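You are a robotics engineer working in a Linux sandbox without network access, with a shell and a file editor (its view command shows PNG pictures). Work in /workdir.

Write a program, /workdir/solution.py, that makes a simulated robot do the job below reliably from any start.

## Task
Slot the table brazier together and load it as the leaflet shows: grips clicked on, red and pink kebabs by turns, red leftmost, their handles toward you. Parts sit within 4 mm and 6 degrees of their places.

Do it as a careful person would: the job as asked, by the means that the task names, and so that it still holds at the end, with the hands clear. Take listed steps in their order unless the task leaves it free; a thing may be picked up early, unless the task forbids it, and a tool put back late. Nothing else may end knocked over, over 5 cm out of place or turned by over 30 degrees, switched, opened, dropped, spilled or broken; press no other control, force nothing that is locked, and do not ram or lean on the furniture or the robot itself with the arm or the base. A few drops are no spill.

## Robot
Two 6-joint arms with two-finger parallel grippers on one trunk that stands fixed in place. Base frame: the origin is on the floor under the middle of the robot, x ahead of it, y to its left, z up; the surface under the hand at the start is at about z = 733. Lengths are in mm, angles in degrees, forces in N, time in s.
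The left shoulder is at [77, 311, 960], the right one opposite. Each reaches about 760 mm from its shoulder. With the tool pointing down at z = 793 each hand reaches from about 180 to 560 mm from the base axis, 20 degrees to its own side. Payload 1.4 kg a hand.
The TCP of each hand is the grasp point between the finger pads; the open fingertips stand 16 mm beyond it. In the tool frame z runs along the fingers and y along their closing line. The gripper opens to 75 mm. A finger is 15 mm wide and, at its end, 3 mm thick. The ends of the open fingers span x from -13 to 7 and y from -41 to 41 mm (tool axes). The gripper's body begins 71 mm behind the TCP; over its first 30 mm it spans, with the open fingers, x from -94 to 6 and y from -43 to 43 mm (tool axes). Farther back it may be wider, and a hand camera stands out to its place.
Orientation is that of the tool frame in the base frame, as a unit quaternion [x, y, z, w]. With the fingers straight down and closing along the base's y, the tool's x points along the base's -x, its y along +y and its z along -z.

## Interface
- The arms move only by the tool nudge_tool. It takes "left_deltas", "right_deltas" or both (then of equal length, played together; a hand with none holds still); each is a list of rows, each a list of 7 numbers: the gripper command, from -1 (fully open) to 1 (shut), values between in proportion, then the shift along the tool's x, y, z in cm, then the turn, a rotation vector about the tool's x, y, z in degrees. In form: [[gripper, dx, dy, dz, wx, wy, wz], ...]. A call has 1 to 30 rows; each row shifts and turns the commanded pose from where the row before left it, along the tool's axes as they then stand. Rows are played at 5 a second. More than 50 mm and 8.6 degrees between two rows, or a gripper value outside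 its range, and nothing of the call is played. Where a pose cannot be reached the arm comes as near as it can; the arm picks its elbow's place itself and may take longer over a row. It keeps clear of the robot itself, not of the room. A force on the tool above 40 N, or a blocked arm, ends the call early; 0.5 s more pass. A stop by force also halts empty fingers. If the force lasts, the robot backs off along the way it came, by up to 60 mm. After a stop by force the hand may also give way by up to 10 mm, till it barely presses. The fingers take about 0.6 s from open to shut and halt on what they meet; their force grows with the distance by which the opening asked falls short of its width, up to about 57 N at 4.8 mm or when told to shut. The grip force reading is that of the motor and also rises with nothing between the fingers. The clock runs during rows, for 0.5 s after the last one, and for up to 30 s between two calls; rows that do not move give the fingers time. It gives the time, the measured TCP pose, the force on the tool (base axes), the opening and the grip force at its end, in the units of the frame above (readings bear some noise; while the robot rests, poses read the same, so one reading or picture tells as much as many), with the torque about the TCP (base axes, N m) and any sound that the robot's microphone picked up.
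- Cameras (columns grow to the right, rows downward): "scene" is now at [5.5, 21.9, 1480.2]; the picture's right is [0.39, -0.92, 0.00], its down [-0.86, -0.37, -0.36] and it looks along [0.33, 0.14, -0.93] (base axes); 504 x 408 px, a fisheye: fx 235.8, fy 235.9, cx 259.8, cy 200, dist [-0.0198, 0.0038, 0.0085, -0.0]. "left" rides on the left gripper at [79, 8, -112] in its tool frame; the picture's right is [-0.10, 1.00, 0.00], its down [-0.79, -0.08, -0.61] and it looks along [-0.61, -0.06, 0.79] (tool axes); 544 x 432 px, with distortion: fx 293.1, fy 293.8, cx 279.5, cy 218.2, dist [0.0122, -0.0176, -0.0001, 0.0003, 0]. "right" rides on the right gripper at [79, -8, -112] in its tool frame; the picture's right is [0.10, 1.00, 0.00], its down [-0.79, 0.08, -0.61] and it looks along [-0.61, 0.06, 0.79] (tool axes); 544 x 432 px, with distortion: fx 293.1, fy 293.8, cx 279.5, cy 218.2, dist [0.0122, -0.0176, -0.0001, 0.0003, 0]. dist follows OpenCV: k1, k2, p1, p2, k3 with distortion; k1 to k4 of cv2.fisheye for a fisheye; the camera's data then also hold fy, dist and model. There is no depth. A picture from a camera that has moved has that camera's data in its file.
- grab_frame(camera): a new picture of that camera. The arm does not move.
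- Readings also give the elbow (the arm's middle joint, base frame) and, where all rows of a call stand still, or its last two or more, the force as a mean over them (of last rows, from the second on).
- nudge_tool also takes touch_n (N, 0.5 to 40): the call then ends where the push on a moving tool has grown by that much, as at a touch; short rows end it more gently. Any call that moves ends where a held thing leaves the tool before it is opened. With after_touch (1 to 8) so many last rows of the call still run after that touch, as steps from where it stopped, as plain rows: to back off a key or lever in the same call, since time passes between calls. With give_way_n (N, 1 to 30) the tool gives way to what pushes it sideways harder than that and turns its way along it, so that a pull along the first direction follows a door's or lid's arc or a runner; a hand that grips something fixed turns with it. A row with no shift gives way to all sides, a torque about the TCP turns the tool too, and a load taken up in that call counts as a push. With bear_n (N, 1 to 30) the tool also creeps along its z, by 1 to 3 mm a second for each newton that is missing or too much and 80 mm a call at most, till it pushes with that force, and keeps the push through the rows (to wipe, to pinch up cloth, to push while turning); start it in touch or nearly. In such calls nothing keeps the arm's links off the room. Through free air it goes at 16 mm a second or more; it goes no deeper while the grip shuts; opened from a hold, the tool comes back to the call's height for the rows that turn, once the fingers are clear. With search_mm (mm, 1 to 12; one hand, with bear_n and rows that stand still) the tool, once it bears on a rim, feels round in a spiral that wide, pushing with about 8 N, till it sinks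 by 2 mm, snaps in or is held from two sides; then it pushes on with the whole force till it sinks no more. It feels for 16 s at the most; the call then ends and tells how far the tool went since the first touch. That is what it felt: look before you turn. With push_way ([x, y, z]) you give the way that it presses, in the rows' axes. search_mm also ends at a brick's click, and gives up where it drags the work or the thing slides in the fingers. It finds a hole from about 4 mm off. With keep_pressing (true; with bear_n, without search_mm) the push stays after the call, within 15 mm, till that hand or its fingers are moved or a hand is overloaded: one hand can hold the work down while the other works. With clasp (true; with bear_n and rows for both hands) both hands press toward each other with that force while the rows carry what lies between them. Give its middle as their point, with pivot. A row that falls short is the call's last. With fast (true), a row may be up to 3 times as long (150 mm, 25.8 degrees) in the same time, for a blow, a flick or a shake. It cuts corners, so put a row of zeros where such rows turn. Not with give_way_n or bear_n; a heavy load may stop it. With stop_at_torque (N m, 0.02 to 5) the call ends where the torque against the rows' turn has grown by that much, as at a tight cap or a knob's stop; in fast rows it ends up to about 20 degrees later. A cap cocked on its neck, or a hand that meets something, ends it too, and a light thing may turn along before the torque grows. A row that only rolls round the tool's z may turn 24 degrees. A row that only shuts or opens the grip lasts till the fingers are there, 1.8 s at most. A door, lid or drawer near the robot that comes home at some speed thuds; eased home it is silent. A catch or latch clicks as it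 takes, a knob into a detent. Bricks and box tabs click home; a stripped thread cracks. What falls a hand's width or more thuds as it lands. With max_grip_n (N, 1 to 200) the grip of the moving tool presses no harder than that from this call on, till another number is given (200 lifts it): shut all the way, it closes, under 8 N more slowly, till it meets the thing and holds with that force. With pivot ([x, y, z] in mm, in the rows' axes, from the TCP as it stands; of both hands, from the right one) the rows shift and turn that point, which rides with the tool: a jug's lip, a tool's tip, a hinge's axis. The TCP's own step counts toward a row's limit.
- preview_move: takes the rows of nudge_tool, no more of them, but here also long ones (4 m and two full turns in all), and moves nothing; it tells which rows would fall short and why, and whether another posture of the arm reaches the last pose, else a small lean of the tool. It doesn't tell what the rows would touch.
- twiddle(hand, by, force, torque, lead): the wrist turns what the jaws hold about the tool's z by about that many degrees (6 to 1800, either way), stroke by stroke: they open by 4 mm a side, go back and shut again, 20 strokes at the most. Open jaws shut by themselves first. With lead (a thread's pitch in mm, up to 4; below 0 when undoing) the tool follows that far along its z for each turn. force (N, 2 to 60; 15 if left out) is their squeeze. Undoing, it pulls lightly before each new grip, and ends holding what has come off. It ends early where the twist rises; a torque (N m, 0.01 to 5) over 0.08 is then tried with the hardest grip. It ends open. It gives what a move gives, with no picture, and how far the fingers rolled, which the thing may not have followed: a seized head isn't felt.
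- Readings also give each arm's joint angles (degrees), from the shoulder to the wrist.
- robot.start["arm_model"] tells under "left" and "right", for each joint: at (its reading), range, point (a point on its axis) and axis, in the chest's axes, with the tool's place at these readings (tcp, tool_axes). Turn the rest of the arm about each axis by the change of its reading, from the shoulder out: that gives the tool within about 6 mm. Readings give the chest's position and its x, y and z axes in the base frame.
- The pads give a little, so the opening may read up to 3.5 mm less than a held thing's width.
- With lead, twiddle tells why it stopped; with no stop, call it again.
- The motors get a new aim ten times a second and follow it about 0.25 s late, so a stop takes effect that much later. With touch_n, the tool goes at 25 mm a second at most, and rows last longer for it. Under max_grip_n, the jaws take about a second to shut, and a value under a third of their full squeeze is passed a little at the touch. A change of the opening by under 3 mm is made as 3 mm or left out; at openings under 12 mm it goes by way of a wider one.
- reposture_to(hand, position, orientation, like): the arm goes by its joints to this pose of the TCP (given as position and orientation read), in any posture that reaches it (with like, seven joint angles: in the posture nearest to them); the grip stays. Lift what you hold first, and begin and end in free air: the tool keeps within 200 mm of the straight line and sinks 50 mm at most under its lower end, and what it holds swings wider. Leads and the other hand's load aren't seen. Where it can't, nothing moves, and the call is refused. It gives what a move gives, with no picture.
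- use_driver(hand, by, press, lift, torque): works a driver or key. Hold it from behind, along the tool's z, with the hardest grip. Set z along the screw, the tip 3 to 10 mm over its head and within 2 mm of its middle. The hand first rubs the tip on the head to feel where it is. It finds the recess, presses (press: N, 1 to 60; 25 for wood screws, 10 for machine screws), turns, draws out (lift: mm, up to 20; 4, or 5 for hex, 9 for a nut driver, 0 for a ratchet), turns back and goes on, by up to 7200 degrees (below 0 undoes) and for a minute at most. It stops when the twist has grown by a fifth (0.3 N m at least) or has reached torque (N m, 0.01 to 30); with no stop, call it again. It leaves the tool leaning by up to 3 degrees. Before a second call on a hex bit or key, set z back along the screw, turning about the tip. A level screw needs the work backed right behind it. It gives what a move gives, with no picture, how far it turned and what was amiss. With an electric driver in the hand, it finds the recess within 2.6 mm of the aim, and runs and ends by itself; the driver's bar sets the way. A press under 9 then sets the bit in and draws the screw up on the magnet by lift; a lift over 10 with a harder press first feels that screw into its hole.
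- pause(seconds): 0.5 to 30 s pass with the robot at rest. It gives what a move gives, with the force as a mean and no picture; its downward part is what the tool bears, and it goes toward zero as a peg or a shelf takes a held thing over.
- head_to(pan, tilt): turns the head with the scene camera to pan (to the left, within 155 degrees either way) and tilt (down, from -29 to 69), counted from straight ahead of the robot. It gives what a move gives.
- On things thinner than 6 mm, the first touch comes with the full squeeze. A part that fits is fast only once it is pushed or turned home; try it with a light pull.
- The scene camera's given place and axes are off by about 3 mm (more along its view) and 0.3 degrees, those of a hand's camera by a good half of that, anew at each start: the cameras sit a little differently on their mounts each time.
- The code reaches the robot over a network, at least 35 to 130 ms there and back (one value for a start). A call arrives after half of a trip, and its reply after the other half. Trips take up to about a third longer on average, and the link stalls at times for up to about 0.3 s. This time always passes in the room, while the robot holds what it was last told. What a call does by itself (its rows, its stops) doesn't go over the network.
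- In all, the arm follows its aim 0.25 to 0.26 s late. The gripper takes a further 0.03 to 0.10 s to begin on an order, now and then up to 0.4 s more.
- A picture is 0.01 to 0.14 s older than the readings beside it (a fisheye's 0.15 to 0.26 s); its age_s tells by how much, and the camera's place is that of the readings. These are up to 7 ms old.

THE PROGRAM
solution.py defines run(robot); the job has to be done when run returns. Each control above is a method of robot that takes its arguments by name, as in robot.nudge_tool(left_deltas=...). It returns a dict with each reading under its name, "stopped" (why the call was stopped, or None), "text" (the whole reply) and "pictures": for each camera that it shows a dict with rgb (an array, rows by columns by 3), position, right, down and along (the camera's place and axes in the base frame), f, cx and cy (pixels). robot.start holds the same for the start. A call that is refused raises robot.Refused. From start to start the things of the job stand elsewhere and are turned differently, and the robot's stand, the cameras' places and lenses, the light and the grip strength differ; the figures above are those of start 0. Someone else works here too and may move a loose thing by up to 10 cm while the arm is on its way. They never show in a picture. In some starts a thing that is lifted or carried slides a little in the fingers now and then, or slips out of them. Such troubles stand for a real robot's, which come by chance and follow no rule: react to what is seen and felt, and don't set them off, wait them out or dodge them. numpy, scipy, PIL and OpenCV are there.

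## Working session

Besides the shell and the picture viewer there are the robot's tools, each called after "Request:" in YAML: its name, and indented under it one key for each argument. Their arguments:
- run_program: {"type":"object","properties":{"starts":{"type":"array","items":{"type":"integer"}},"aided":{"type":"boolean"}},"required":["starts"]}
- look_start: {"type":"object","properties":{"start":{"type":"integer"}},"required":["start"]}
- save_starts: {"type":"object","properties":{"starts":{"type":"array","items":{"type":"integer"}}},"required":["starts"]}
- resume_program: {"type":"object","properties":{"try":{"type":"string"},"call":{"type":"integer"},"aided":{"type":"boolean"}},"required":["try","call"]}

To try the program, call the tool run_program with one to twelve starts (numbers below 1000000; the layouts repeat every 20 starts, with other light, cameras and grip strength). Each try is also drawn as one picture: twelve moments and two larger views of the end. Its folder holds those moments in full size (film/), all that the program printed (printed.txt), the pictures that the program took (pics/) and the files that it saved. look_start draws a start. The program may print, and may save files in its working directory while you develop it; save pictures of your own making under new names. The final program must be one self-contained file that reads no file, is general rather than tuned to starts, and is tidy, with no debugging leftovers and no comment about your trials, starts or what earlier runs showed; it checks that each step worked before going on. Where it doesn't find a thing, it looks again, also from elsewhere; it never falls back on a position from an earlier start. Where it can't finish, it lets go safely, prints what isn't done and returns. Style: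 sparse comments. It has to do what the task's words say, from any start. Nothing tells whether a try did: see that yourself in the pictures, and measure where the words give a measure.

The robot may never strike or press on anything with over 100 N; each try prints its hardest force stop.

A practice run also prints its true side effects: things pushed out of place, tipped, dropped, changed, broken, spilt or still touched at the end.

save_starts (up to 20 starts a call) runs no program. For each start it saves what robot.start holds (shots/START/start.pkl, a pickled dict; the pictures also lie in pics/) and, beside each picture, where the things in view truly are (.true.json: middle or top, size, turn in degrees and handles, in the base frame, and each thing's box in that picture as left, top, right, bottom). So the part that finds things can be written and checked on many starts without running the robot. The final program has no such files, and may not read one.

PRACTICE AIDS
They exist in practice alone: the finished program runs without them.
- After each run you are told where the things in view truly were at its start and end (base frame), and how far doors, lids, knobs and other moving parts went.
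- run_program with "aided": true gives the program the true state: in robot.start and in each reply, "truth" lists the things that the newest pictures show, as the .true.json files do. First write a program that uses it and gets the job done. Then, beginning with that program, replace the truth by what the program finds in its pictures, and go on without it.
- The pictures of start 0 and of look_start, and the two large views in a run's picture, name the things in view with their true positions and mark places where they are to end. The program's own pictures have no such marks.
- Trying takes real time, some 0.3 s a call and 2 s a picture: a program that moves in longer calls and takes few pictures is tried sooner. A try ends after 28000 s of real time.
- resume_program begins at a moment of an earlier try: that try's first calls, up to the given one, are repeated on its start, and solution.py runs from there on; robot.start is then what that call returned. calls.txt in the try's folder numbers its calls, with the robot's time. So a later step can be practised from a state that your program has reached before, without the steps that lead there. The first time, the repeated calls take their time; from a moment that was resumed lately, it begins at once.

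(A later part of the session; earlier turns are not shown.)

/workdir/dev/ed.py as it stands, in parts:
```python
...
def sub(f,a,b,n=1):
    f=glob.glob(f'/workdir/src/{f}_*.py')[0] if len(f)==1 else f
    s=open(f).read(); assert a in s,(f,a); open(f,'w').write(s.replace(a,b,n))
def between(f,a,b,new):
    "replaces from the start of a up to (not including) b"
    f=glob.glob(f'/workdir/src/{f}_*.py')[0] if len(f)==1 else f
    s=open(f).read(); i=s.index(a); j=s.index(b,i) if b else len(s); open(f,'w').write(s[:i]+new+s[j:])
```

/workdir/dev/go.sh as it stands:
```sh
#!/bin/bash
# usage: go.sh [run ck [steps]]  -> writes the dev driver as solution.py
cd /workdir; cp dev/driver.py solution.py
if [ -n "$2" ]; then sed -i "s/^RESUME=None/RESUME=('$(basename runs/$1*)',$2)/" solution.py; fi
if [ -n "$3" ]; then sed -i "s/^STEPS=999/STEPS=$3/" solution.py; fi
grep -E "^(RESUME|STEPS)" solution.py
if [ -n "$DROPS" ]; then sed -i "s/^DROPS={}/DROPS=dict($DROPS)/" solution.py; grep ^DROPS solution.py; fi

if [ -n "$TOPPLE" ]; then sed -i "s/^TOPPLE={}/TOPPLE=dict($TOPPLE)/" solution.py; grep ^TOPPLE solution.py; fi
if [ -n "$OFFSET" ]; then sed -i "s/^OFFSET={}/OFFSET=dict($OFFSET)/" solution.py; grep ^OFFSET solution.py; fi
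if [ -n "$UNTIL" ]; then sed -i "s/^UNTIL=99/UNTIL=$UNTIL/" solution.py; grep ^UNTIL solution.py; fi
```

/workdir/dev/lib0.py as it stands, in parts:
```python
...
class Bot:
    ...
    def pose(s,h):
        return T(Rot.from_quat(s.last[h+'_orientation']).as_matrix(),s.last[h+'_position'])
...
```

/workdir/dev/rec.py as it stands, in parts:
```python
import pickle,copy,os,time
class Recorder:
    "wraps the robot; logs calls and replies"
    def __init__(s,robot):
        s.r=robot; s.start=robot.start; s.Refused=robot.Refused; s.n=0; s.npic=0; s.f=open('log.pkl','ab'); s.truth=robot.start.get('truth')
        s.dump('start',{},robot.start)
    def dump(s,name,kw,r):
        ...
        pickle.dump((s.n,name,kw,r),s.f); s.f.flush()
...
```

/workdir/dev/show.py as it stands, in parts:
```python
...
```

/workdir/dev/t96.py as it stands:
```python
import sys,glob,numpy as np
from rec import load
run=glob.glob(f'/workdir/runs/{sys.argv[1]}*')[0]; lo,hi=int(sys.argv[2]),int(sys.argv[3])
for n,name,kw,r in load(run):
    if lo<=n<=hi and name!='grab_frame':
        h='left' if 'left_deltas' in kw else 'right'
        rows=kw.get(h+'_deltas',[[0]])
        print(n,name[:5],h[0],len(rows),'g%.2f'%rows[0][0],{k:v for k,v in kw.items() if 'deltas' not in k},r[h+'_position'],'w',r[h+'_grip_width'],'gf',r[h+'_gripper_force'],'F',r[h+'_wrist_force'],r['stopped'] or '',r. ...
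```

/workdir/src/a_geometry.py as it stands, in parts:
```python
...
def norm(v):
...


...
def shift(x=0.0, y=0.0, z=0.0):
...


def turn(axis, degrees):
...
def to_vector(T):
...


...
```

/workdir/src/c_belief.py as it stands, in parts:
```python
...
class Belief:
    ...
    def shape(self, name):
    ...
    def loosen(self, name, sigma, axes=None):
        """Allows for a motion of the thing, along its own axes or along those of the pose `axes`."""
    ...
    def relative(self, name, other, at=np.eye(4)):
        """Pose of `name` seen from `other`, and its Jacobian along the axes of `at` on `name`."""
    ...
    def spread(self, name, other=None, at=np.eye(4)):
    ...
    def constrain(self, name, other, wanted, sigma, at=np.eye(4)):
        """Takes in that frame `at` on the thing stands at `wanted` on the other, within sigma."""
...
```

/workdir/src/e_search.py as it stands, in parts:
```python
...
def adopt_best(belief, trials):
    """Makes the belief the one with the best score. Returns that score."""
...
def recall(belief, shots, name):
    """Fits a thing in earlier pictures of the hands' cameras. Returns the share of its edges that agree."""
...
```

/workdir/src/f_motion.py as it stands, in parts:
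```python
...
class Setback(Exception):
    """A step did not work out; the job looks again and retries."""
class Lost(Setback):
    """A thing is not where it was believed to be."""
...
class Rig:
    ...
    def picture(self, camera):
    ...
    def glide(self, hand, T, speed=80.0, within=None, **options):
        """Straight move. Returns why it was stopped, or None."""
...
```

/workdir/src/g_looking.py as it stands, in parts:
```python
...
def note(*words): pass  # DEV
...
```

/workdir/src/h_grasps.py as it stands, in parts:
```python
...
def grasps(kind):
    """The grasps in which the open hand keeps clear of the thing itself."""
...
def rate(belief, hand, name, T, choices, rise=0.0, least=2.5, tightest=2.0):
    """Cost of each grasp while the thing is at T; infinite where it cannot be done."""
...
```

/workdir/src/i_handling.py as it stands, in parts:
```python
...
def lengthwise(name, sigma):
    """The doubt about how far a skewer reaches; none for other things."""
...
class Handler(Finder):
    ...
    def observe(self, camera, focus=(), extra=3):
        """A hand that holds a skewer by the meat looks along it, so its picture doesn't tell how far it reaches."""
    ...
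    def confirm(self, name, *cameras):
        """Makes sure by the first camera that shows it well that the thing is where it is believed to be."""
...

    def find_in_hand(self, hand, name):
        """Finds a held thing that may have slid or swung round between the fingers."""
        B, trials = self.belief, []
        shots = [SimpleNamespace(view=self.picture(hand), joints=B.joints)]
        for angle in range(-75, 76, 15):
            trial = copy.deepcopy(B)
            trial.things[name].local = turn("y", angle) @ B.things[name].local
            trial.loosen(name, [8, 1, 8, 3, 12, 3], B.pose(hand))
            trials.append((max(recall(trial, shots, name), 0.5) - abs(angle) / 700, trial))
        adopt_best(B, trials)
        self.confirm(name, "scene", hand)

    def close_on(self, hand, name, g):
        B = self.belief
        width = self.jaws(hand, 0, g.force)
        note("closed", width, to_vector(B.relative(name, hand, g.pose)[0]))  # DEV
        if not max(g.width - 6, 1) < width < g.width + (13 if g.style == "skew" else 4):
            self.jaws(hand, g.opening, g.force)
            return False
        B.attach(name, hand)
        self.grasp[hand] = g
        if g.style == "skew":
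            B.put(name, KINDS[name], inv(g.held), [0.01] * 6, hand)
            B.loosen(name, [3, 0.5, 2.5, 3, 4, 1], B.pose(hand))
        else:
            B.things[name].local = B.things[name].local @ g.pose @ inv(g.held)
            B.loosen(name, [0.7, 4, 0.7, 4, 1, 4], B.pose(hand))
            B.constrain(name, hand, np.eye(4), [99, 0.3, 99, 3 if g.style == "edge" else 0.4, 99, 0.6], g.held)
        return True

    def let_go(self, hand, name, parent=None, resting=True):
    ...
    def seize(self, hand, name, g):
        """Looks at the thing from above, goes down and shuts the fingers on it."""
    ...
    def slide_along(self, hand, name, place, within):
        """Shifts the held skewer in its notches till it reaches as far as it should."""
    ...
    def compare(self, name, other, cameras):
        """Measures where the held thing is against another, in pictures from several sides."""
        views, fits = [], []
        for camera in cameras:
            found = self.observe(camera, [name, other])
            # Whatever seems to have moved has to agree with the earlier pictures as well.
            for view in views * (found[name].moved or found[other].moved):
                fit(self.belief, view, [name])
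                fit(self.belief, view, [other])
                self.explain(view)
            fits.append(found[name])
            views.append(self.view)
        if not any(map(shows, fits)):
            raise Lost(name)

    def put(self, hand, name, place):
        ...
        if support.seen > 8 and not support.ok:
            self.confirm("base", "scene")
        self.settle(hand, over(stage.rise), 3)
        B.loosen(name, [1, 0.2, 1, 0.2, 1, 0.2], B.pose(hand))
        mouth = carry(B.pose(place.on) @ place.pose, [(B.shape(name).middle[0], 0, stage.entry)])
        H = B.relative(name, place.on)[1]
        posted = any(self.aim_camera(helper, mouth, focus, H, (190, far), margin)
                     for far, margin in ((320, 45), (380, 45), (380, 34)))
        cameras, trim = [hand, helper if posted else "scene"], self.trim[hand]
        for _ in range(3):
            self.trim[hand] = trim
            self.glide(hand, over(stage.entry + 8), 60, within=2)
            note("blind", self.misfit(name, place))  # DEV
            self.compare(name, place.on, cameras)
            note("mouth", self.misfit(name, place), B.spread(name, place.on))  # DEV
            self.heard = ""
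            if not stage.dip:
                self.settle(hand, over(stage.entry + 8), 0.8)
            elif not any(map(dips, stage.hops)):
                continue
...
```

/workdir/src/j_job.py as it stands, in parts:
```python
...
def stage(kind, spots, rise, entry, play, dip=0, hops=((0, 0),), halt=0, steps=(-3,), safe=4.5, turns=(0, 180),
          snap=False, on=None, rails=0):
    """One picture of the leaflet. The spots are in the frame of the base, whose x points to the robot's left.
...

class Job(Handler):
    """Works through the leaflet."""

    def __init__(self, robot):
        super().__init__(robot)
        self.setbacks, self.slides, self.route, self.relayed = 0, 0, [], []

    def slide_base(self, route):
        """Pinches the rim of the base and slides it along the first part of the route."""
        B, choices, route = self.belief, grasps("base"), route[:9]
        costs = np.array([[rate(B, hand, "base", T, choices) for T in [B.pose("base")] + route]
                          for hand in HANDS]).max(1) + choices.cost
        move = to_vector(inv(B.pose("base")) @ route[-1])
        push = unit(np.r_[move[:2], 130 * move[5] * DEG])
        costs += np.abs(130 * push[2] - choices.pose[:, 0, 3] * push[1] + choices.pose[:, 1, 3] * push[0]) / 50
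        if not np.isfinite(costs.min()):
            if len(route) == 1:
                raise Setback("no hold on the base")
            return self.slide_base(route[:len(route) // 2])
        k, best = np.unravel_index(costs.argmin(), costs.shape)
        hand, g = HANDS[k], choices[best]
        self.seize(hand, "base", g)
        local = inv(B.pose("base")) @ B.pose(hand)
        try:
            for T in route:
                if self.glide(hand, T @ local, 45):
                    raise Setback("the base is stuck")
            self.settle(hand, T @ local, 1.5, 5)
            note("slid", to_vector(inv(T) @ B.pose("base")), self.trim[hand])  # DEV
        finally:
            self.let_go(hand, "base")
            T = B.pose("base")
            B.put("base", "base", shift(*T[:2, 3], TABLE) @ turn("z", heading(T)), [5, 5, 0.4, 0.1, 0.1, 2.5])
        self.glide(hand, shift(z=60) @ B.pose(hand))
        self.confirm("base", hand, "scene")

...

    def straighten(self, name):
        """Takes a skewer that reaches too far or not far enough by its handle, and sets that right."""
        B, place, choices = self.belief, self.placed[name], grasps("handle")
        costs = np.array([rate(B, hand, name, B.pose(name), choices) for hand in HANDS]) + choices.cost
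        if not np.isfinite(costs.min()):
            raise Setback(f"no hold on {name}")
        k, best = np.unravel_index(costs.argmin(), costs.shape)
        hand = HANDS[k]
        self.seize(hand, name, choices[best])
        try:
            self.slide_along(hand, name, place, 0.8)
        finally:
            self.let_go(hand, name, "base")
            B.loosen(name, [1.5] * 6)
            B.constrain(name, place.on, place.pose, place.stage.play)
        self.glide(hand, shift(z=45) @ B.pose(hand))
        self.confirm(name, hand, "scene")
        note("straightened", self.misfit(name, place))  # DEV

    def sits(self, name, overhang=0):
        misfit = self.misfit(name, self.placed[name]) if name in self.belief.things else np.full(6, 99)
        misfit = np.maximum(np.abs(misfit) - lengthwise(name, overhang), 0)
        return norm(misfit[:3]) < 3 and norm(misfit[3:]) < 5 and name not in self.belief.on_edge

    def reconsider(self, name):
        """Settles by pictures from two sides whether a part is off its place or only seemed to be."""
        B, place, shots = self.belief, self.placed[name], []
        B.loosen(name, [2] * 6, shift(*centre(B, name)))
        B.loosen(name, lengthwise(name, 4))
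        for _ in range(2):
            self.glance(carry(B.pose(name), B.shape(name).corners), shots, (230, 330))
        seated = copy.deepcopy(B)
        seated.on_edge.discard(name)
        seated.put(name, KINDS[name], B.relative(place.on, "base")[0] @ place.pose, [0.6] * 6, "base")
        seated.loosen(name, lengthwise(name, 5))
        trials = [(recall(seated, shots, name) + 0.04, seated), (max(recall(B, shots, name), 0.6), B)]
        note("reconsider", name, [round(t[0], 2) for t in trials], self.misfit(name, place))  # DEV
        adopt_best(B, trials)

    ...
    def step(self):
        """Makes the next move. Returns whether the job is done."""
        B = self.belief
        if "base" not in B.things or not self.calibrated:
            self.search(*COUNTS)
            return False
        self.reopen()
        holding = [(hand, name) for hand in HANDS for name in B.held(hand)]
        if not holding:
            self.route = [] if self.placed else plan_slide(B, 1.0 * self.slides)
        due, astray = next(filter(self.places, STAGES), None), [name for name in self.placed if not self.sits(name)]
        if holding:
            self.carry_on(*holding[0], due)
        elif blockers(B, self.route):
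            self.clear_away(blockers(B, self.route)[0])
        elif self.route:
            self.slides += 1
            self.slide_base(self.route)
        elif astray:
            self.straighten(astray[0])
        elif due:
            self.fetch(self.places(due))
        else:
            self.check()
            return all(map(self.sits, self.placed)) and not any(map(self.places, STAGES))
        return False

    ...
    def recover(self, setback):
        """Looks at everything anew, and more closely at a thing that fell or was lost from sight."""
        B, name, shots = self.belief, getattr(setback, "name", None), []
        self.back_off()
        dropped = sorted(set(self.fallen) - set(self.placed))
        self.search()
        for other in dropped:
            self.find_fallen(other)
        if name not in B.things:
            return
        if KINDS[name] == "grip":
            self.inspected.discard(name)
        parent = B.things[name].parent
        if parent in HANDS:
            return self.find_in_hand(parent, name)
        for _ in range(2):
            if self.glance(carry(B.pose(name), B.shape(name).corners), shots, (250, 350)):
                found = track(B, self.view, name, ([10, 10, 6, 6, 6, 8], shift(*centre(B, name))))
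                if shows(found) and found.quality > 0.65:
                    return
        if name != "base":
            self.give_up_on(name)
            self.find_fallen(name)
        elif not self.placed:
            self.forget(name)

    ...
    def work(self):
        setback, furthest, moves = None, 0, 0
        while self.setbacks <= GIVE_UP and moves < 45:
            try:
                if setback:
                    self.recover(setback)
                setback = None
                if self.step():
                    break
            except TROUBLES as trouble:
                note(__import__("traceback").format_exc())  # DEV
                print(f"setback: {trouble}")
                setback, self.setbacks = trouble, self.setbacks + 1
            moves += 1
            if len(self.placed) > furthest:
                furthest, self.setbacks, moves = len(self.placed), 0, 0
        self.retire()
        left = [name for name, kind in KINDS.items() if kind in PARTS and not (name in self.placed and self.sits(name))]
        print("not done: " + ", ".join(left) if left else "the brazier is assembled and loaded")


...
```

```bash
cd /workdir/dev; python3 - <<'EOF'
from ed import *
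between('j','''    def straighten(self, name):''','''    def reconsider(self, name):''','''    def straighten(self, name):
        """Takes a skewer that reaches too far or not far enough lightly by its handle, and sets that right."""
        B, place, choices = self.belief, self.placed[name], grasps("red_kebab")
        choices.force = 4
        choices.cost[choices.style != "flat"] = np.inf
        hand, g = cheapest(choices, [rate(B, hand, name, B.pose(name), choices) for hand in HANDS], name)
        self.seize(hand, name, g)
        try:
            self.slide_along(hand, name, place, 0.8)
        finally:
            self.let_go(hand, name, "base")
            B.loosen(name, [1.5] * 6)
            B.constrain(name, place.on, place.pose, place.stage.play)
        self.glide(hand, shift(z=45) @ B.pose(hand))
        self.confirm(name, hand, "scene")
        note("straightened", self.misfit(name, place))  # DEV

    def sits(self, name, overhang=0):
        if name not in self.placed or name not in self.belief.things or name in self.belief.on_edge:
            return False
        misfit = np.maximum(np.abs(self.misfit(name, self.placed[name])) - lengthwise(name, overhang), 0)
        return norm(misfit[:3]) < 3.2 and norm(misfit[3:]) < 5

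''')
sub('j','''not (name in self.placed and self.sits(name))]''','''not self.sits(name)]''')
sub('j','''class Job(Handler):''','''def cheapest(choices, costs, name):
    """The hand and grasp with the least cost, given a row of costs for each hand."""
    costs = np.add(costs, choices.cost)
    if not np.isfinite(costs.min()):
        raise Setback(f"no hold on {name}")
    k, best = np.unravel_index(costs.argmin(), costs.shape)
    return HANDS[k], choices[best]


class Job(Handler):''')
sub('j','''                          for hand in HANDS]).max(1) + choices.cost
''','''                          for hand in HANDS]).max(1)
''')
sub('j','''        if not np.isfinite(costs.min()):
            if len(route) == 1:
                raise Setback("no hold on the base")
            return self.slide_base(route[:len(route) // 2])
        k, best = np.unravel_index(costs.argmin(), costs.shape)
        hand, g = HANDS[k], choices[best]
''','''        if not np.isfinite(costs.min()) and len(route) > 1:
            return self.slide_base(route[:len(route) // 2])
        hand, g = cheapest(choices, costs, "base")
''')
EOF
cat ed.py; grep -n -A3 "def reconsider" ../src/j_job.py; cd ..; python3 dev/lg.py 078_start417 150 260 -p | cut -c1-200
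```

```text
import glob
def sub(f,a,b,n=1):
    f=glob.glob(f'/workdir/src/{f}_*.py')[0] if len(f)==1 else f
    s=open(f).read(); assert a in s,(f,a); open(f,'w').write(s.replace(a,b,n))
def between(f,a,b,new):
    "replaces from the start of a up to (not including) b"
    f=glob.glob(f'/workdir/src/{f}_*.py')[0] if len(f)==1 else f
    s=open(f).read(); i=s.index(a); j=s.index(b,i) if b else len(s); open(f,'w').write(s[:i]+new+s[j:])
383:    def reconsider(self, name):
384-        """Settles by pictures from two sides whether a part is off its place or only seemed to be."""
385-        B, place, shots = self.belief, self.placed[name], []
386-        B.loosen(name, [2] * 6, shift(*centre(B, name)))
  [151] L G:139/82/0.8 S2:57/80/1.3 S1*:40/88/2.0
  in hand 2.9 [1.4 0.2 -3.2 -0.9 1.2 0.4]
CK 151 E2 clock 313 t=520 M340
  put side_plate1 left ('side_plate', 0) [0.7 inf]
  [154] L E2:27/85/0.7 Q2:20/78/1.8 g1:11/95/0.9 S1*:39/80/1.4 B*:11/95/0.2
  blind [1.5 0.7 73.4 0.2 -0. 0.2]
  [157] L E2:26/68/2.6 Q2:21/76/1.2 g1:12/94/0.2 S1*:38/81/0.7 B*:10/99/1.5
  [158] R G:66/85/1.7 E2:24/54/0.6 E1:17/73/0.7 S1*:57/95/3.4 B*:10/98/1.4
  mouth [-1.4 0.1 66.4 -0.1 0.4 0.3] [0.4 0.3 0.2 0.2 0.1 0.1]
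  dip (0, 0) [0. 0.8 53.7 0.4 0.1 0.3] [-0.5 0.1 -1.2]
  [164] L E2:24/89/1.2 Q2:20/74/0.8 g1:12/89/0.2 S1*:37/79/0.3
  halt 42 [-0.2 0.9 41.8 0.4 0.1 0.2]
  halt [0.3 -0.6 42. -0. 0. 0.2]
  down [-0.1 -0.1 -1.3 -0.3 -0.2 0.1] [-0.1 -0.3 1.7]
  [173] R G:66/86/1.8 E2:23/72/1.0 E1:17/83/0.9 S1*:50/90/1.0
  placed [-0.1 -0. -0.5 0.2 -0.1 0.1]
CK 173 S1 clock 347 t=568 M340
  choose ('left', 'side_plate2') flat [2.7 0. 60.3 -0. -153. -0. ] 4.1
  [177] L G:157/74/1.8 S2*:50/96/4.0
  at grasp [-0.5 0. -0.6]
  closed 2.9 [0.1 -0.5 -0.6 0.5 0.1 0.3]
  [183] L G:155/72/3.0 S2*:33/96/4.4
  in hand 2.9 [-4.3 0.6 3.2 1.9 -10.9 0.7]
CK 183 S1 clock 364 S2:24/1 t=582 M340
  put side_plate2 left ('side_plate', 1) [5. inf]
  doubt {'left'} 0.65 0.69 False 0.25 [0. 0. -0.1 -0.3 -0.1 -0.1]
  doubt {'left'} 0.65 0.81 True 1.0 [0.1 0.6 -0.4 -0.4 -0.5 -0. ]
  [186] L E2:32/67/0.9 S1:54/88/3.3 Q1:13/100/1.5 S2*:22/92/1.6 B*:8/62/0.5
  blind [-3.9 -12.3 80.1 -2.6 0.8 0.1]
  doubt {'left'} 0.28 0.44 False 0.25 [0.1 0.1 -0.2 -0.3 -0.2 -0. ]
  doubt {'left'} 0.28 0.54 False 1.0 [-0.5 0.1 -0.6 -1.4 0.2 -0.2]
  [195] L S1:57/15/1.2 G:16/33/1.0 E2:26/45/2.6 S2*:21/99/0.6 B*:9/19/0.2
  doubt {'right', 'left'} 0.7 0.72 False 0.25 [-0. 0.1 -0. -0.1 0. -0. ] [0. 0.2 -0.1 -0.1 -0.2 -0. ]
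  doubt {'right', 'left'} 0.7 0.73 False 1.0 [-0.1 0.3 -0.1 -0.2 0.2 -0.2] [0. 0.2 -0.1 -0.1 -0.2 -0. ]
  [196] R E1:26/85/0.8 E2:24/81/1.0 T:7/72/0.8 S2*:44/48/1.6 B*:10/89/1.1
  mouth [-4.5 -12.3 79.3 -2.7 2.2 0.1] [6.6 0.7 4.9 0.3 5.2 0.2]
  dip (0, 0) [-2. -7.5 62.8 -2.2 0.6 -0.9] [5.3 -1.1 7.3]
  dip (0, 1.5) [-0.6 2.4 55.9 0.2 0.1 -0.1] [-0.7 -0.5 0.9]
  doubt {'left'} 0.46 0.46 False 0.25 [0.1 0.5 -0.3 -0.3 -0.4 -0. ]
  doubt {'left'} 0.46 0.69 True 1.0 [0.1 0.8 -0.8 -1.5 -0.4 -0.1]
  [208] L S1:69/78/2.4 G:11/27/1.8 Q1:10/50/1.0 S2*:21/41/0.6
  halt 42 [-3. -4.9 47. -0.6 1.6 0.6]
  halt [-1.4 -6. 43. -1.3 0.2 0. ]
  down [-4.1 -4.9 39.4 -1. 2.2 0.1] [4.1 -1.6 15. ]
  !! f_motion.Setback: out of reach carry_on:34 carry_on:313 put:38 put:282 glide:288
CK 217 S1 clock 430 S2:25/2 t=685 M340
  put side_plate2 left ('side_plate', 1) [inf inf]
  [219] L E2:36/89/1.9 S1:34/83/1.6 p3:11/55/0.6 S2*:20/100/1.6
  !! f_motion.Setback: side_plate2 has slipped out of the fingers carry_on:34 carry_on:310 hand_over:183 go:266 travel:257 follow:221 play:52 play:42
  doubt {'left'} 0.65 0.67 False 0.25 [0.2 0.1 0. -0. -0.2 -0.1]
  doubt {'left'} 0.65 0.69 False 1.0 [0.6 0.3 -0.4 0.3 -0.6 0.1]
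  [231] L E2:26/60/1.6 Q1:18/91/2.8 Q2:18/74/1.3 S1:38/50/2.7
  doubt {'left'} 0.69 0.68 False 0.25 [0.1 0.1 0. -0.2 -0. -0.1]
  doubt {'left'} 0.69 0.7 False 1.0 [0.2 0.1 -0.2 -0. -0.1 -0. ]
  [233] L E2:30/55/2.2 Q1:22/99/1.4 S1:51/55/1.3 B:17/96/0.6
  doubt {'left'} 0.54 0.57 False 0.25 [0.1 0.1 0. 0. -0.1 -0.1]
  doubt {'left'} 0.54 0.6 False 1.0 [0.3 0.2 -0.1 0.2 -0.4 -0.2]
  [235] L E2:30/41/3.0 S1:54/40/0.9 T:14/68/1.1 Q2:22/91/1.8
  fallen side_plate2 [446.5 74. 939.9] 3 [482. 21. 810. 14. -65. -90.] 0.50 [452. 62. 799. 21. 44. 53.] 0.30 [440. 50. 833. 79. 73. 23.] 0.36 [442. 37. 807. 37. 49. 52.] 0.
  on edge set()
CK 235 S1 clock 486 t=753 M340
  choose ('right', 'side_plate2') skew [76.9 3.4 76. 149.4 10.6 -54.4] 17.5
  [239] R B:14/100/1.3 Q1:15/98/0.8 Q2:15/91/0.2 S2*:56/87/2.4
  at grasp [-0.3 0.6 0.6]
  closed 2.9 [1.8 19.7 1. -5.4 -0.6 -3.4]
  [246] R Q1:19/99/0.8 B:13/99/0.6 S1:38/93/1.6 S2*:37/86/2.3
  in hand 2.5 [5. -0.2 1.2 0.4 -5.2 -0.7]
CK 246 S1 clock 522 t=778 M340
  put side_plate2 right ('side_plate', 1) [inf inf]
  [248] R G:89/88/0.9 E1:21/64/2.2 S1:22/91/1.2 S2*:36/87/1.1
  [251] L G:24/100/1.6 Q1:20/96/1.0 B:17/95/0.8 S2*:42/96/1.4
  [253] L B:17/64/0.7 Q1:16/97/2.3 G:10/97/3.2 S2*:48/89/1.5
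  taking [0.2 0.2 -1.4]
  closed 2.9 [0.2 -2. -1.6 1.6 0.2 1.1]
```

```bash
cd /workdir/dev; python3 t96.py 078_start417 178 220; python3 show.py 078_start417 183 186 195 196 208 219 -s 1 -c 3
```

```text
178 nudge l 2 g0.41 {} [447.8, 424.1, 845.6] w 22.0 gf 0.1 F [-4.8, -1.0, 0.2]  
179 nudge l 6 g0.41 {} [448.1, 424.0, 812.3] w 22.0 gf 0.1 F [0.4, -0.3, 2.0]  
180 nudge l 3 g0.41 {} [446.8, 430.0, 800.6] w 22.0 gf 0.1 F [-4.5, -0.7, 2.2]  
181 nudge l 1 g1.00 {'max_grip_n': np.float64(200.0)} [447.7, 430.1, 800.5] w 2.9 gf 60.0 F [-1.1, -1.0, 4.0]  
182 nudge l 8 g1.00 {} [446.9, 430.6, 847.0] w 2.9 gf 60.5 F [-0.1, 0.1, -7.4]  
184 nudge l 30 g1.00 {} [557.4, 150.8, 1003.5] w 2.9 gf 60.4 F [2.4, 0.2, -3.1]  
185 nudge l 8 g1.00 {} [561.5, 93.9, 921.5] w 2.9 gf 59.6 F [-0.1, -0.4, -3.0]  
187 nudge l 6 g1.00 {} [575.2, 90.3, 921.2] w 2.9 gf 59.6 F [1.6, -0.3, -2.8]  
188 nudge l 3 g1.00 {} [579.2, 89.3, 909.8] w 2.9 gf 60.4 F [-3.8, 0.6, -2.4]  
189 nudge l 3 g1.00 {} [577.3, 89.7, 899.4] w 2.9 gf 59.8 F [-4.6, -0.5, -3.5]  
190 nudge r 16 g0.36 {} [476.8, -19.5, 943.9] w 23.8 gf 0.1 F [-5.5, -2.0, -0.6]  
191 nudge l 3 g1.00 {} [578.4, 87.7, 936.5] w 2.9 gf 59.8 F [6.1, -0.3, -4.2]  
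192 nudge l 6 g1.00 {} [573.9, 90.6, 913.0] w 2.9 gf 59.7 F [8.0, -1.1, -4.8]  
193 nudge l 3 g1.00 {} [572.9, 90.1, 916.4] w 2.9 gf 60.4 F [4.3, 0.0, -4.6]  
194 nudge l 3 g1.00 {} [568.2, 90.4, 913.4] w 2.9 gf 60.0 F [-5.3, 1.1, -3.2]  
197 nudge l 3 g1.00 {} [569.8, 87.5, 900.8] w 2.9 gf 59.7 F [-6.5, 0.1, -4.9]  
198 nudge l 2 g1.00 {} [572.9, 89.0, 905.3] w 2.9 gf 59.9 F [-4.6, 1.2, -3.5]  
199 nudge l 2 g1.00 {} [570.4, 89.7, 906.3] w 2.9 gf 60.2 F [9.0, -1.2, -6.3]  
200 nudge l 2 g1.00 {} [571.5, 90.1, 902.1] w 2.9 gf 60.2 F [7.0, -2.2, -4.9]  
201 nudge l 7 g1.00 {} [563.3, 90.8, 897.6] w 2.9 gf 59.5 F [10.8, -1.4, -1.2]  
202 nudge l 3 g1.00 {} [566.2, 90.2, 907.5] w 2.9 gf 59.7 F [-6.4, 1.9, -4.3]  
203 nudge l 2 g1.00 {} [566.5, 90.3, 904.4] w 2.9 gf 60.3 F [7.1, -0.9, -4.5]  
204 nudge l 2 g1.00 {} [564.7, 90.6, 909.1] w 2.9 gf 59.8 F [-4.6, 1.5, -5.3]  
205 nudge l 2 g1.00 {} [564.6, 90.5, 907.1] w 2.9 gf 60.3 F [-3.5, 1.4, -3.7]  
206 nudge l 7 g1.00 {} [555.6, 91.4, 891.4] w 3.6 gf 59.7 F [-3.8, 0.9, -5.0]  
207 nudge l 3 g1.00 {} [556.5, 91.8, 882.7] w 3.6 gf 59.8 F [-1.1, 2.2, 2.1]  
209 nudge l 2 g1.00 {} [556.6, 92.3, 878.4] w 3.2 gf 60.2 F [8.5, 1.3, 3.2]  
210 nudge l 2 g1.00 {} [556.5, 92.3, 878.4] w 3.2 gf 59.8 F [-1.1, 3.1, 1.1]  
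211 nudge l 2 g1.00 {} [556.5, 92.1, 878.7] w 3.2 gf 59.8 F [-1.7, 3.8, -0.6]  
212 nudge l 6 g1.00 {} [556.4, 91.2, 875.0] w 3.2 gf 60.3 F [4.5, 4.7, 10.9]  
213 nudge l 10 g1.00 {} [564.3, 93.4, 910.9] w 2.5 gf 60.1 F [-3.6, 1.2, -4.6]  
214 nudge l 22 g1.00 {} [274.4, 504.6, 1003.0] w 2.5 gf 60.1 F [3.7, 3.3, -2.8]  
215 nudge r 16 g0.36 {} [166.7, -397.8, 1002.7] w 23.8 gf 0.1 F [1.2, -1.5, 1.5]  
216 head_ r 1 g0.00 {'pan': 0, 'tilt': 58} [166.7, -397.7, 1002.7] w 23.8 gf 0.2 F [1.6, -1.0, 1.4]  
218 nudge l 29 g1.00 {} [437.8, 106.2, 928.0] w 2.5 gf 59.1 F [-0.1, 0.8, -2.5]  
220 nudge r 1 g0.36 {'max_grip_n': 200} [166.5, -397.6, 1002.5] w 23.8 gf 0.0 F [0.4, -0.8, 1.1]  
```

View /workdir/v/o.png

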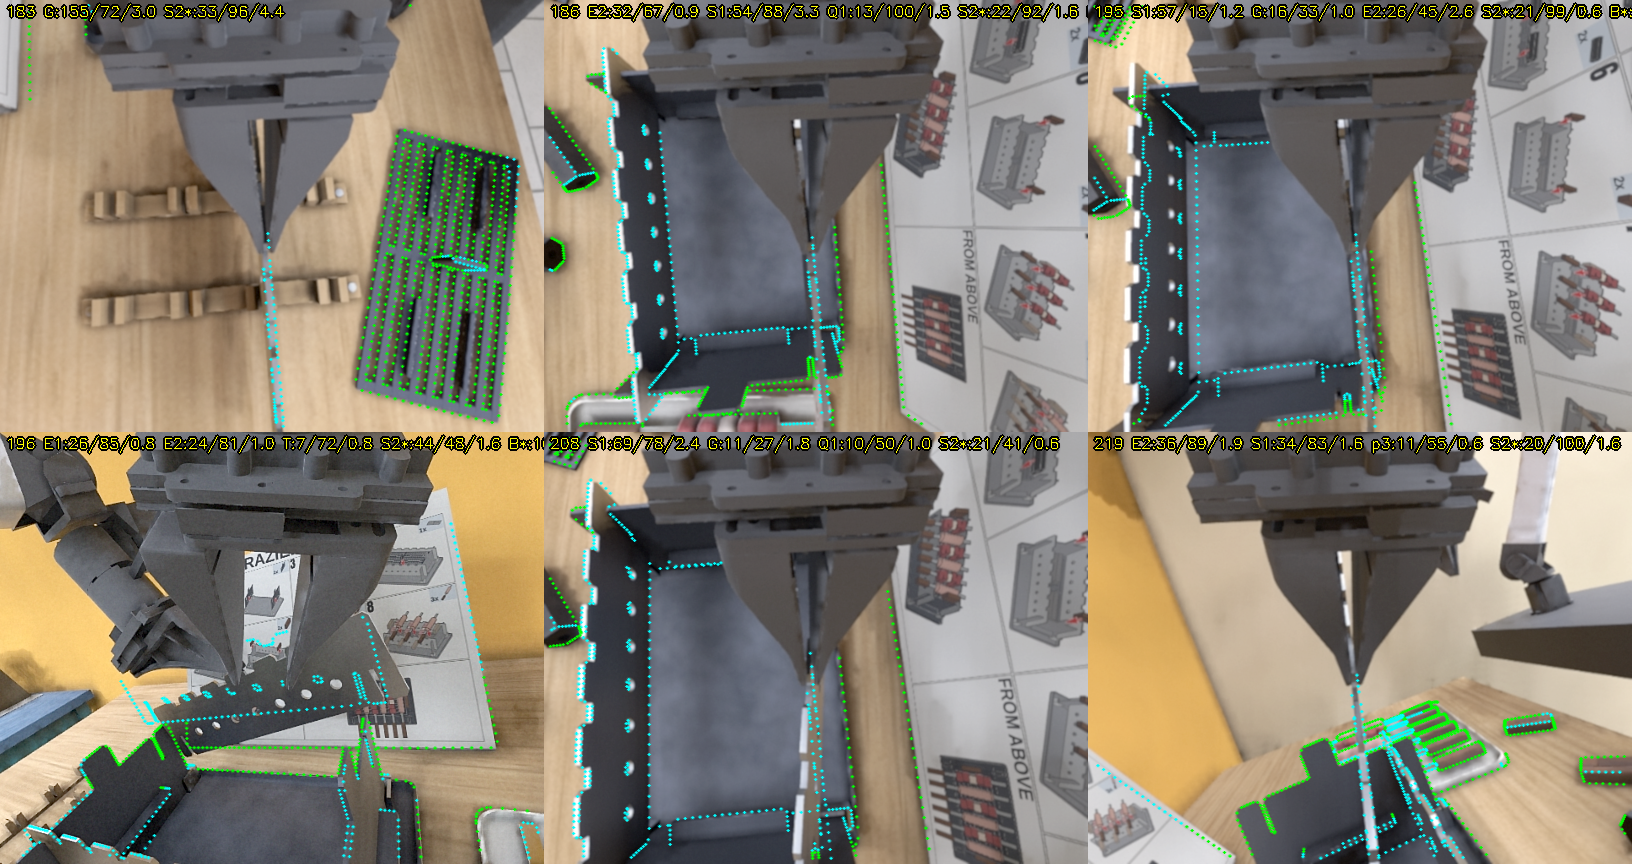

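```bash
cd /workdir; sed -n 150,253p src/d_vision.py; grep -n -A22 "^def recall" src/e_search.py; grep -n -A8 "^def adopt_best" src/e_search.py
```

```text
    pick = np.searchsorted(np.cumsum(weight), (np.arange(200) + 0.5) * weight.sum() / 200)
    pick, times = np.unique(pick, return_counts=True)
    weight = times / 200 * min(weight.sum(), 40) * 1.5
    move = (D[pick] @ axes.T).astype(np.float32).reshape(-1, len(axes))
    signed, way = norm(E.contrast[pick]) > 0, (unit(E.contrast[pick]) / 0.35).astype(np.float32)
    scale = float(np.clip(reach[0] / 3, 1.3, 7))
    z = rng.normal(size=(int(np.clip(60 * np.prod(1 + reach / scale), 400, 9000)), len(axes))) * 1.25
    z[0] = 0
    while True:
        soft = cv2.GaussianBlur(view.features, (0, 0), scale * 0.55)
        at = uv[pick].astype(np.float32) + (z.astype(np.float32) @ move.T).reshape(len(z), -1, 2)
        off = (E.across[pick] * scale).astype(np.float32)
        step = sample(soft, at + off) - sample(soft, at - off)
        fit = np.tanh(np.where(signed, np.einsum("pnc,nc->pn", step, way),
                               np.sqrt(np.einsum("pnc,pnc->pn", step, step)) / 0.35))
        z = z[np.argsort(0.35 * (z ** 2).sum(1) - fit @ weight)]
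        best = []
        while len(z) and len(best) < 30:
            best.append(z[0])
            z = z[norm((z - z[0]) * reach) > (2.0 if scale == 1 else 0.8 * scale)]
        if scale == 1:
            return np.array(best[:4]) @ axes
        scale = max(scale / 1.45, 1)
        z = np.repeat(best, 8 + 120 // np.arange(2, len(best) + 2), 0)
        z = np.vstack([best, z + rng.normal(size=z.shape) * np.minimum(scale / reach / 2, 0.6)])


def find_peaks(view, E, uv):
    """Offsets and strengths of the picture's edges across each model edge."""
    t = np.arange(-6, 6.01, 0.5)
    along = E.across[:, ::-1] * (1, -1)
    at = uv[:, None] + t[:, None] * E.across[:, None]
    profile = sum(sample(view.rgb, at + s * along[:, None]) for s in (-1.5, -0.5, 0.5, 1.5)) / 4
    slope = (profile[:, 3:] - profile[:, :-3]) / (profile.mean(1, keepdims=True) + 12) @ TO_FEATURE
    signed = (norm(E.contrast) > 0)[:, None]
    r = np.where(signed, (slope * unit(E.contrast)[:, None]).sum(2), norm(slope))
    a, b, c = r[:, :-2], r[:, 1:-1], r[:, 2:]
    offset = t[1:-4] + 0.75 + 0.25 * (a - c) / np.minimum(a - 2 * b + c, -1e-6)
    strength = np.clip((b - np.where(signed, 0.04, 0.07)) / np.maximum(0.15, 0.7 * b.max(1, keepdims=True)), 0, 1)
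    peak = (b > a) & (b >= c)
    return np.where(peak, offset, 99), np.where(peak, strength, 0)


def refine(belief, view, E, start, basis, z):
    """Robust least squares from one rough match."""
    for widths in ((1.8, 1.5, 1.3), (1.3, 1.1, 1.0), (1.0, 0.9, 0.9)):
        belief.x = start + basis @ z
        if widths[0] > 1.5:
            E = visible_edges(belief, view, E.names) or E
        uv, D = linearise(belief, view, E, basis)
        J = np.einsum("nk,nkr->nr", E.across, D)
        offset, strength = find_peaks(view, E, uv)
        origin, index = z, np.arange(len(uv))
        for width in widths:
            miss = offset - (J @ (z - origin))[:, None]
            match = strength / (1 + (miss / (width * E.sigma[:, None] / 0.6)) ** 2) ** 2
            best = match.argmax(1)
            weight = match[index, best] * E.count / E.sigma ** 2
            information = np.eye(len(z)) + (J.T * weight) @ J
            z = np.linalg.solve(information, (J.T * weight) @ (offset[index, best] + J @ origin))
    agree = (np.minimum(2 * strength, 1) * (np.abs(miss) < 2 * E.sigma[:, None])).max(1)
    share = E.count * np.where(norm(E.contrast) > 0, 1, 0.5)
    close = (agree + match[index, best]) @ share / share.sum() / 2
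    return SimpleNamespace(z=z, spread=np.linalg.inv(information), seen=E.count.sum(), close=close,
                           quality=agree @ share / share.sum())


def fit(belief, view, names, least=0.55):
    """Lays the things' edges on the picture and updates the belief if they agree."""
    E = visible_edges(belief, view, names)
    if E is None or E.count.sum() < 3:
        return SimpleNamespace(ok=False, moved=False, seen=0.0, quality=0.0, step=0.0)
    H = np.vstack([belief.relative(name, view.key)[1] for name in names])
    variance, axes = np.linalg.eigh(H @ belief.P @ H.T)
    basis = belief.P @ H.T @ (axes[:, variance > 1e-6] / np.sqrt(variance[variance > 1e-6]))
    start, seen = belief.x.copy(), E.count.sum()
    matches = rough_matches(view, E, *linearise(belief, view, E, basis))
    modes = [refine(belief, view, E, start, basis, z) for z in matches]
    score = np.array([min(10 + 1.5 * seen, 70) * m.close * min(m.seen / seen, 1) ** 0.3 - m.z @ m.z / 2 for m in modes])
    best, odds = modes[score.argmax()], np.exp(score - score.max())
    best.step, best.moved, best.bare = norm(best.z), False, E.bare
    best.ok = best.quality > least and best.step < 6.5
    belief.x = start + basis @ best.z * best.ok
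    if best.ok:
        doubt = sum(p * np.outer(m.z - best.z, m.z - best.z) for p, m in zip(odds / odds.sum(), modes))
        belief.P -= basis @ (np.eye(len(best.z)) - best.spread - doubt) @ basis.T
    return best


def track(belief, view, name, slack=None):
    """Fits a thing where it is believed to be and, if enough of it shows and agrees badly, with more freedom."""
    before = belief.x.copy(), belief.P.copy()
    tight = fit(belief, view, [name])
    if slack is None or tight.seen < 8 or tight.bare < 0.2 or tight.quality > 0.78:
        return tight
    after = belief.x, belief.P
    belief.x, belief.P = before
    belief.loosen(name, *slack)
    loose = fit(belief, view, [name])
    if loose.ok and loose.quality > tight.quality + 0.1 and loose.seen > 0.6 * tight.seen:
        loose.moved = True
        return loose
    belief.x, belief.P = after
    return tight
348:def recall(belief, shots, name):
349-    """Fits a thing in earlier pictures of the hands' cameras. Returns the share of its edges that agree."""
350-    now, fits = belief.joints, []
351-    for shot in [shot for shot in shots[::-1] if shot.view.camera in HANDS] * 2:
352-        belief.joints = shot.joints
353-        fits.append(fit(belief, shot.view, [name], 0.5))
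354-    belief.joints, fits = now, fits[len(fits) // 2:]
355-    return sum(f.quality * f.seen for f in fits) / (sum(f.seen for f in fits) + 10)
356-
357-
358-def place_leaning(belief, shots, name, kind, rng, near=None, likely=()):
359-    """Enters a thing at the likely or proposed pose whose edges agree best with the pictures. Returns how well."""
360-    belief.things.pop(name, None)
361-    trials = []
362-
363-    def agreement(T):
364-        trial = copy.deepcopy(belief)
365-        enter(trial, name, kind, T, 5, True)
366-        trials.append((recall(trial, shots, name), trial))
367-        TRIALS.append((trial.pose(name), trials[-1][0]))  # DEV
368-        return trials[-1][0]
369-
370-    for T in [*likely, *propose_leaning(belief, shots, kind, rng, near)[:4]]:
325:def adopt_best(belief, trials):
326-    """Makes the belief the one with the best score. Returns that score."""
327-    score, best = max(trials, key=lambda trial: trial[0], default=(0.0, belief))
328-    vars(belief).update(vars(best))
329-    return score
330-
331-
332-def adopt(belief, view, name, kind, candidates):
333-    """Enters a thing at the candidate pose whose edges agree best with the picture. Returns whether any did."""
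```

```bash
cd /workdir/dev; cat > t99.py <<'EOF'
import sys,glob,re,os
# quality of the held part in the helper's picture at the mouth, and in-hand swing
rows={}
for run in sorted(glob.glob('/workdir/runs/06[48]*')+glob.glob('/workdir/runs/078*')+glob.glob('/workdir/runs/059*')):
    if not os.path.exists(run+'/dev.log'): continue
    obs=[]; ih=None
    num=lambda l:[float(x) for x in re.findall(r'-?\d+\.\d*',l)]
    for l in open(run+'/dev.log'):
        w=l.split()
        if re.match(r'  \[(\d+)',l): obs.append(l)
        if not w: continue
        if w[0]=='put': name=w[1]
        if w[:2]==['in','hand']: ih=num(l)
        if w[0]=='mouth':
            f=[re.findall(r'\*:(\d+)/(\d+)/(\S+)',o)[0] for o in obs[-2:]]; m=num(l)
            rows.setdefault(name.rstrip('123'),[]).append((int(f[1][1]),int(f[1][0]),obs[-1].split()[1],run[14:]+obs[-1].split()[0],ih[5] if ih else 0,max(m[6:9]),max(m[9:])))
for k,v in rows.items():
    v.sort(); print(k,len(v))
    for r in v[:6]: print('    ',r)
    if k=='side_plate': print(sorted(round(abs(r[4]),1) for r in v)[-25:]); print(sorted(r[5] for r in v)[-15:])
EOF
python3 t99.py
```

```text
end_plate 66
     (60, 42, 'R', '064_start233[72]', 0.2, 0.7, 0.4)
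     (70, 38, 'R', '064_start237[104]', 0.1, 0.5, 0.2)
     (72, 34, 'R', '078_start413[69]', 0.2, 0.6, 0.3)
     (73, 45, 'L', '059_start224[114]', -0.2, 0.4, 0.2)
     (74, 29, 'L', '078_start418[186]', 2.4, 0.6, 0.3)
     (76, 36, 'L', '078_start415[172]', 0.1, 0.7, 0.3)
side_plate 72
     (48, 44, 'R', '078_start417[196]', -10.9, 6.6, 5.2)
     (69, 66, 'R', '059_start223[174]', -0.2, 0.3, 0.2)
     (73, 51, 'R', '078_start401[211]', 0.1, 0.6, 0.3)
     (73, 59, 'R', '078_start412[222]', -0.0, 0.4, 0.2)
     (74, 51, 'R', '064_start237[203]', -0.3, 0.7, 0.3)
     (75, 58, 'R', '068_start302[172]', 0.2, 0.3, 0.2)
[0.3, 0.3, 0.3, 0.3, 0.3, 0.3, 0.3, 0.4, 0.4, 0.5, 0.5, 0.5, 0.6, 0.6, 0.8, 0.9, 1.1, 1.2, 1.5, 5.2, 5.2, 5.2, 5.2, 5.2, 10.9]
[0.6, 0.6, 0.6, 0.6, 0.7, 0.7, 0.7, 0.7, 0.7, 0.7, 1.1, 1.1, 1.3, 1.6, 6.6]
grate 34
     (61, 111, 'R', '078_start402[182]', -0.1, 0.4, 0.1)
     (63, 94, 'R', '064_start239[249]', -0.2, 0.3, 0.2)
     (71, 110, 'R', '068_start302[216]', -0.1, 0.3, 0.1)
     (71, 111, 'R', '064_start239[286]', 0.1, 0.3, 0.1)
     (73, 80, 'R', '064_start239[325]', 0.3, 0.3, 0.2)
     (73, 105, 'R', '078_start416[240]', -0.1, 0.4, 0.1)
briquette 63
     (0, 0, 'L', '078_start401[318]', 0.2, 0.5, 0.4)
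     (67, 7, 'R', '059_start224[251]', 0.0, 0.3, 0.4)
     (68, 8, 'R', '078_start414[237]', 0.0, 0.3, 0.4)
     (70, 14, 'L', '078_start418[325]', 0.2, 0.5, 0.7)
     (72, 12, 'L', '078_start416[289]', -0.2, 0.5, 0.8)
     (74, 11, 'R', '064_start237[304]', 0.2, 0.3, 0.4)
grip 67
     (47, 13, 'L', '078_start418[403]', 0.1, 1.1, 0.9)
     (58, 13, 'L', '064_start241[484]', 0.5, 1.9, 1.5)
     (66, 12, 'L', '064_start238[392]', 0.0, 0.5, 0.6)
     (72, 13, 'L', '078_start415[466]', 0.3, 0.4, 0.5)
     (75, 13, 'L', '068_start318[366]', 0.2, 0.7, 0.7)
     (77, 13, 'L', '078_start418[358]', 0.6, 0.5, 0.5)
red_kebab 96
     (73, 17, 'R', '068_start316[430]', 0.3, 1.4, 0.7)
     (77, 23, 'L', '064_start238[439]', 0.6, 0.5, 0.4)
     (78, 22, 'L', '068_start311[461]', 1.1, 0.5, 0.4)
     (79, 13, 'L', '078_start418[455]', 0.5, 0.5, 0.4)
     (79, 23, 'L', '064_start241[552]', 0.2, 0.7, 0.5)
     (81, 18, 'R', '064_start237[661]', -0.1, 1.7, 0.8)
pink_kebab 101
     (54, 24, 'L', '059_start224[607]', 0.0, 3.9, 4.1)
     (56, 24, 'L', '059_start224[612]', 0.0, 2.0, 1.6)
     (59, 24, 'L', '059_start224[602]', 0.0, 0.5, 1.2)
     (65, 22, 'R', '059_start220[612]', -0.9, 0.6, 0.9)
     (69, 9, 'L', '064_start236[450]', -0.5, 0.9, 1.0)
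     (70, 12, 'L', '064_start235[548]', -1.1, 0.8, 1.6)
```

```bash
cd /workdir/dev; python3 - <<'EOF'
from ed import *
between('i','''    def find_in_hand(self, hand, name):''','''    def close_on(''','''    def find_in_hand(self, name, view):
        """Finds a held thing that may have slid or swung round between the fingers. Returns whether it did."""
        B, trials, shots = self.belief, [], [SimpleNamespace(view=view, joints=self.belief.joints)]
        for angle in range(-75, 76, 15):
            trial = copy.deepcopy(B)
            trial.things[name].local = turn("y", angle) @ B.things[name].local
            trial.loosen(name, [8, 1, 8, 3, 12, 3], B.pose(B.things[name].parent))
            trials.append((max(recall(trial, shots, name), 0.5) - abs(angle) / 700, trial))
        return adopt_best(B, trials) > 0.5

''')
sub('j','''            return self.find_in_hand(parent, name)
''','''            self.find_in_hand(name, self.picture(parent))
            return self.confirm(name, "scene", parent)
''')
sub('i','''            found = self.observe(camera, [name, other])
''','''            found = self.observe(camera, [name, other])
            if views and camera in HANDS and found[name].seen > 20 and not found[name].ok:
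                note("swung", to_vector(self.belief.relative(name, cameras[0])[0]))  # DEV
                if not self.find_in_hand(name, self.view):
                    raise Lost(name)
                found[name].moved = found[name].ok = True
                note("swung", to_vector(self.belief.relative(name, cameras[0])[0]))  # DEV
''')
sub('i','''        cameras, trim = [hand, helper if posted else "scene"], self.trim[hand]
''','''        cameras, trim = [hand, helper if posted else "scene"], self.trim[hand]
        if B.spread(name, hand)[4] * DEG * B.shape(name).radius > 4:
            self.compare(name, place.on, cameras)
''')
EOF
cd ..; bash dev/go.sh 078_start417 183 3
```

```text
RESUME=('078_start417',183)
STEPS=3
```

Request:
resume_program:
  try: "078_start417"
  call: 183
  aided: true

```text
start 417: the program ran to its end; ended at 469 s after 44 calls; force stops 0; side effects: mangal side is still touched; picture: runs/079_start417/film.png
truly, at the start (base frame, mm): brazier base middle [491.0, 90.0, 747.0], turned -86.0 degrees; brazier end plate middle [586.0, 416.0, 768.0], turned 89.0 degrees; notched side plate middle [390.0, 430.0, 776.0], turned -90.0 degrees; brazier end plate middle [666.0, 442.0, 744.0], turned -91.0 degrees; notched side plate middle [445.0, 430.0, 776.0], turned -90.0 degrees; coal grate middle [283.0, 458.0, 749.0], turned 71.0 degrees; charcoal briquette middle [303.0, 169.0, 749.0], turned 125.0 degrees; charcoal briquette middle [253.0, 55.0, 749.0], turned 5.0 degrees; lamb cube kebab middle [447.0, -130.0, 751.0], turned -90.0 degrees; minced kebab middle [447.0, -224.0, 751.0], turned -90.0 degrees; lamb cube kebab middle [447.0, -177.0, 751.0], turned -90.0 degrees; minced kebab middle [448.0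, -365.0, 751.0], turned -90.0 degrees; lamb cube kebab middle [448.0, -318.0, 751.0], turned -90.0 degrees; minced kebab middle [448.0, -271.0, 751.0], turned -90.0 degrees; wooden carrying grip middle [240.0, -21.0, 739.0], turned 140.0 degrees; wooden carrying grip middle [241.0, -164.0, 739.0], turned 149.0 degrees
truly, at the end (base frame, mm): brazier base middle [491.0, 90.0, 747.0], turned -86.0 degrees; brazier end plate middle [481.0, 213.0, 804.0], turned 4.0 degrees; notched side plate middle [425.0, 85.0, 809.0], turned 95.0 degrees; brazier end plate middle [500.0, -32.0, 803.0], turned -176.0 degrees; notched side plate middle [457.0, 66.0, 960.0], turned -133.0 degrees; coal grate middle [283.0, 458.0, 749.0], turned 71.0 degrees; charcoal briquette middle [303.0, 169.0, 749.0], turned 125.0 degrees; charcoal briquette middle [253.0, 55.0, 749.0], turned 5.0 degrees; lamb cube kebab middle [447.0, -130.0, 751.0], turned -90.0 degrees; minced kebab middle [447.0, -224.0, 751.0], turned -90.0 degrees; lamb cube kebab middle [447.0, -177.0, 751.0], turned -90.0 degrees; minced kebab middle [448.0, -365.0, 751.0], turned -90.0 degrees; lamb cube kebab middle [448.0, -318.0, 751.0], turned -90.0 degrees; minced kebab middle [448.0, -271.0, 751.0], turned -90.0 degrees; wooden carrying grip middle [240.0, -21.0, 739.0], turned 140.0 degrees; wooden carrying grip middle [241.0, -164.0, 739.0], turned 149.0 degrees
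setback: out of reach
measure failed AssertionError()
```

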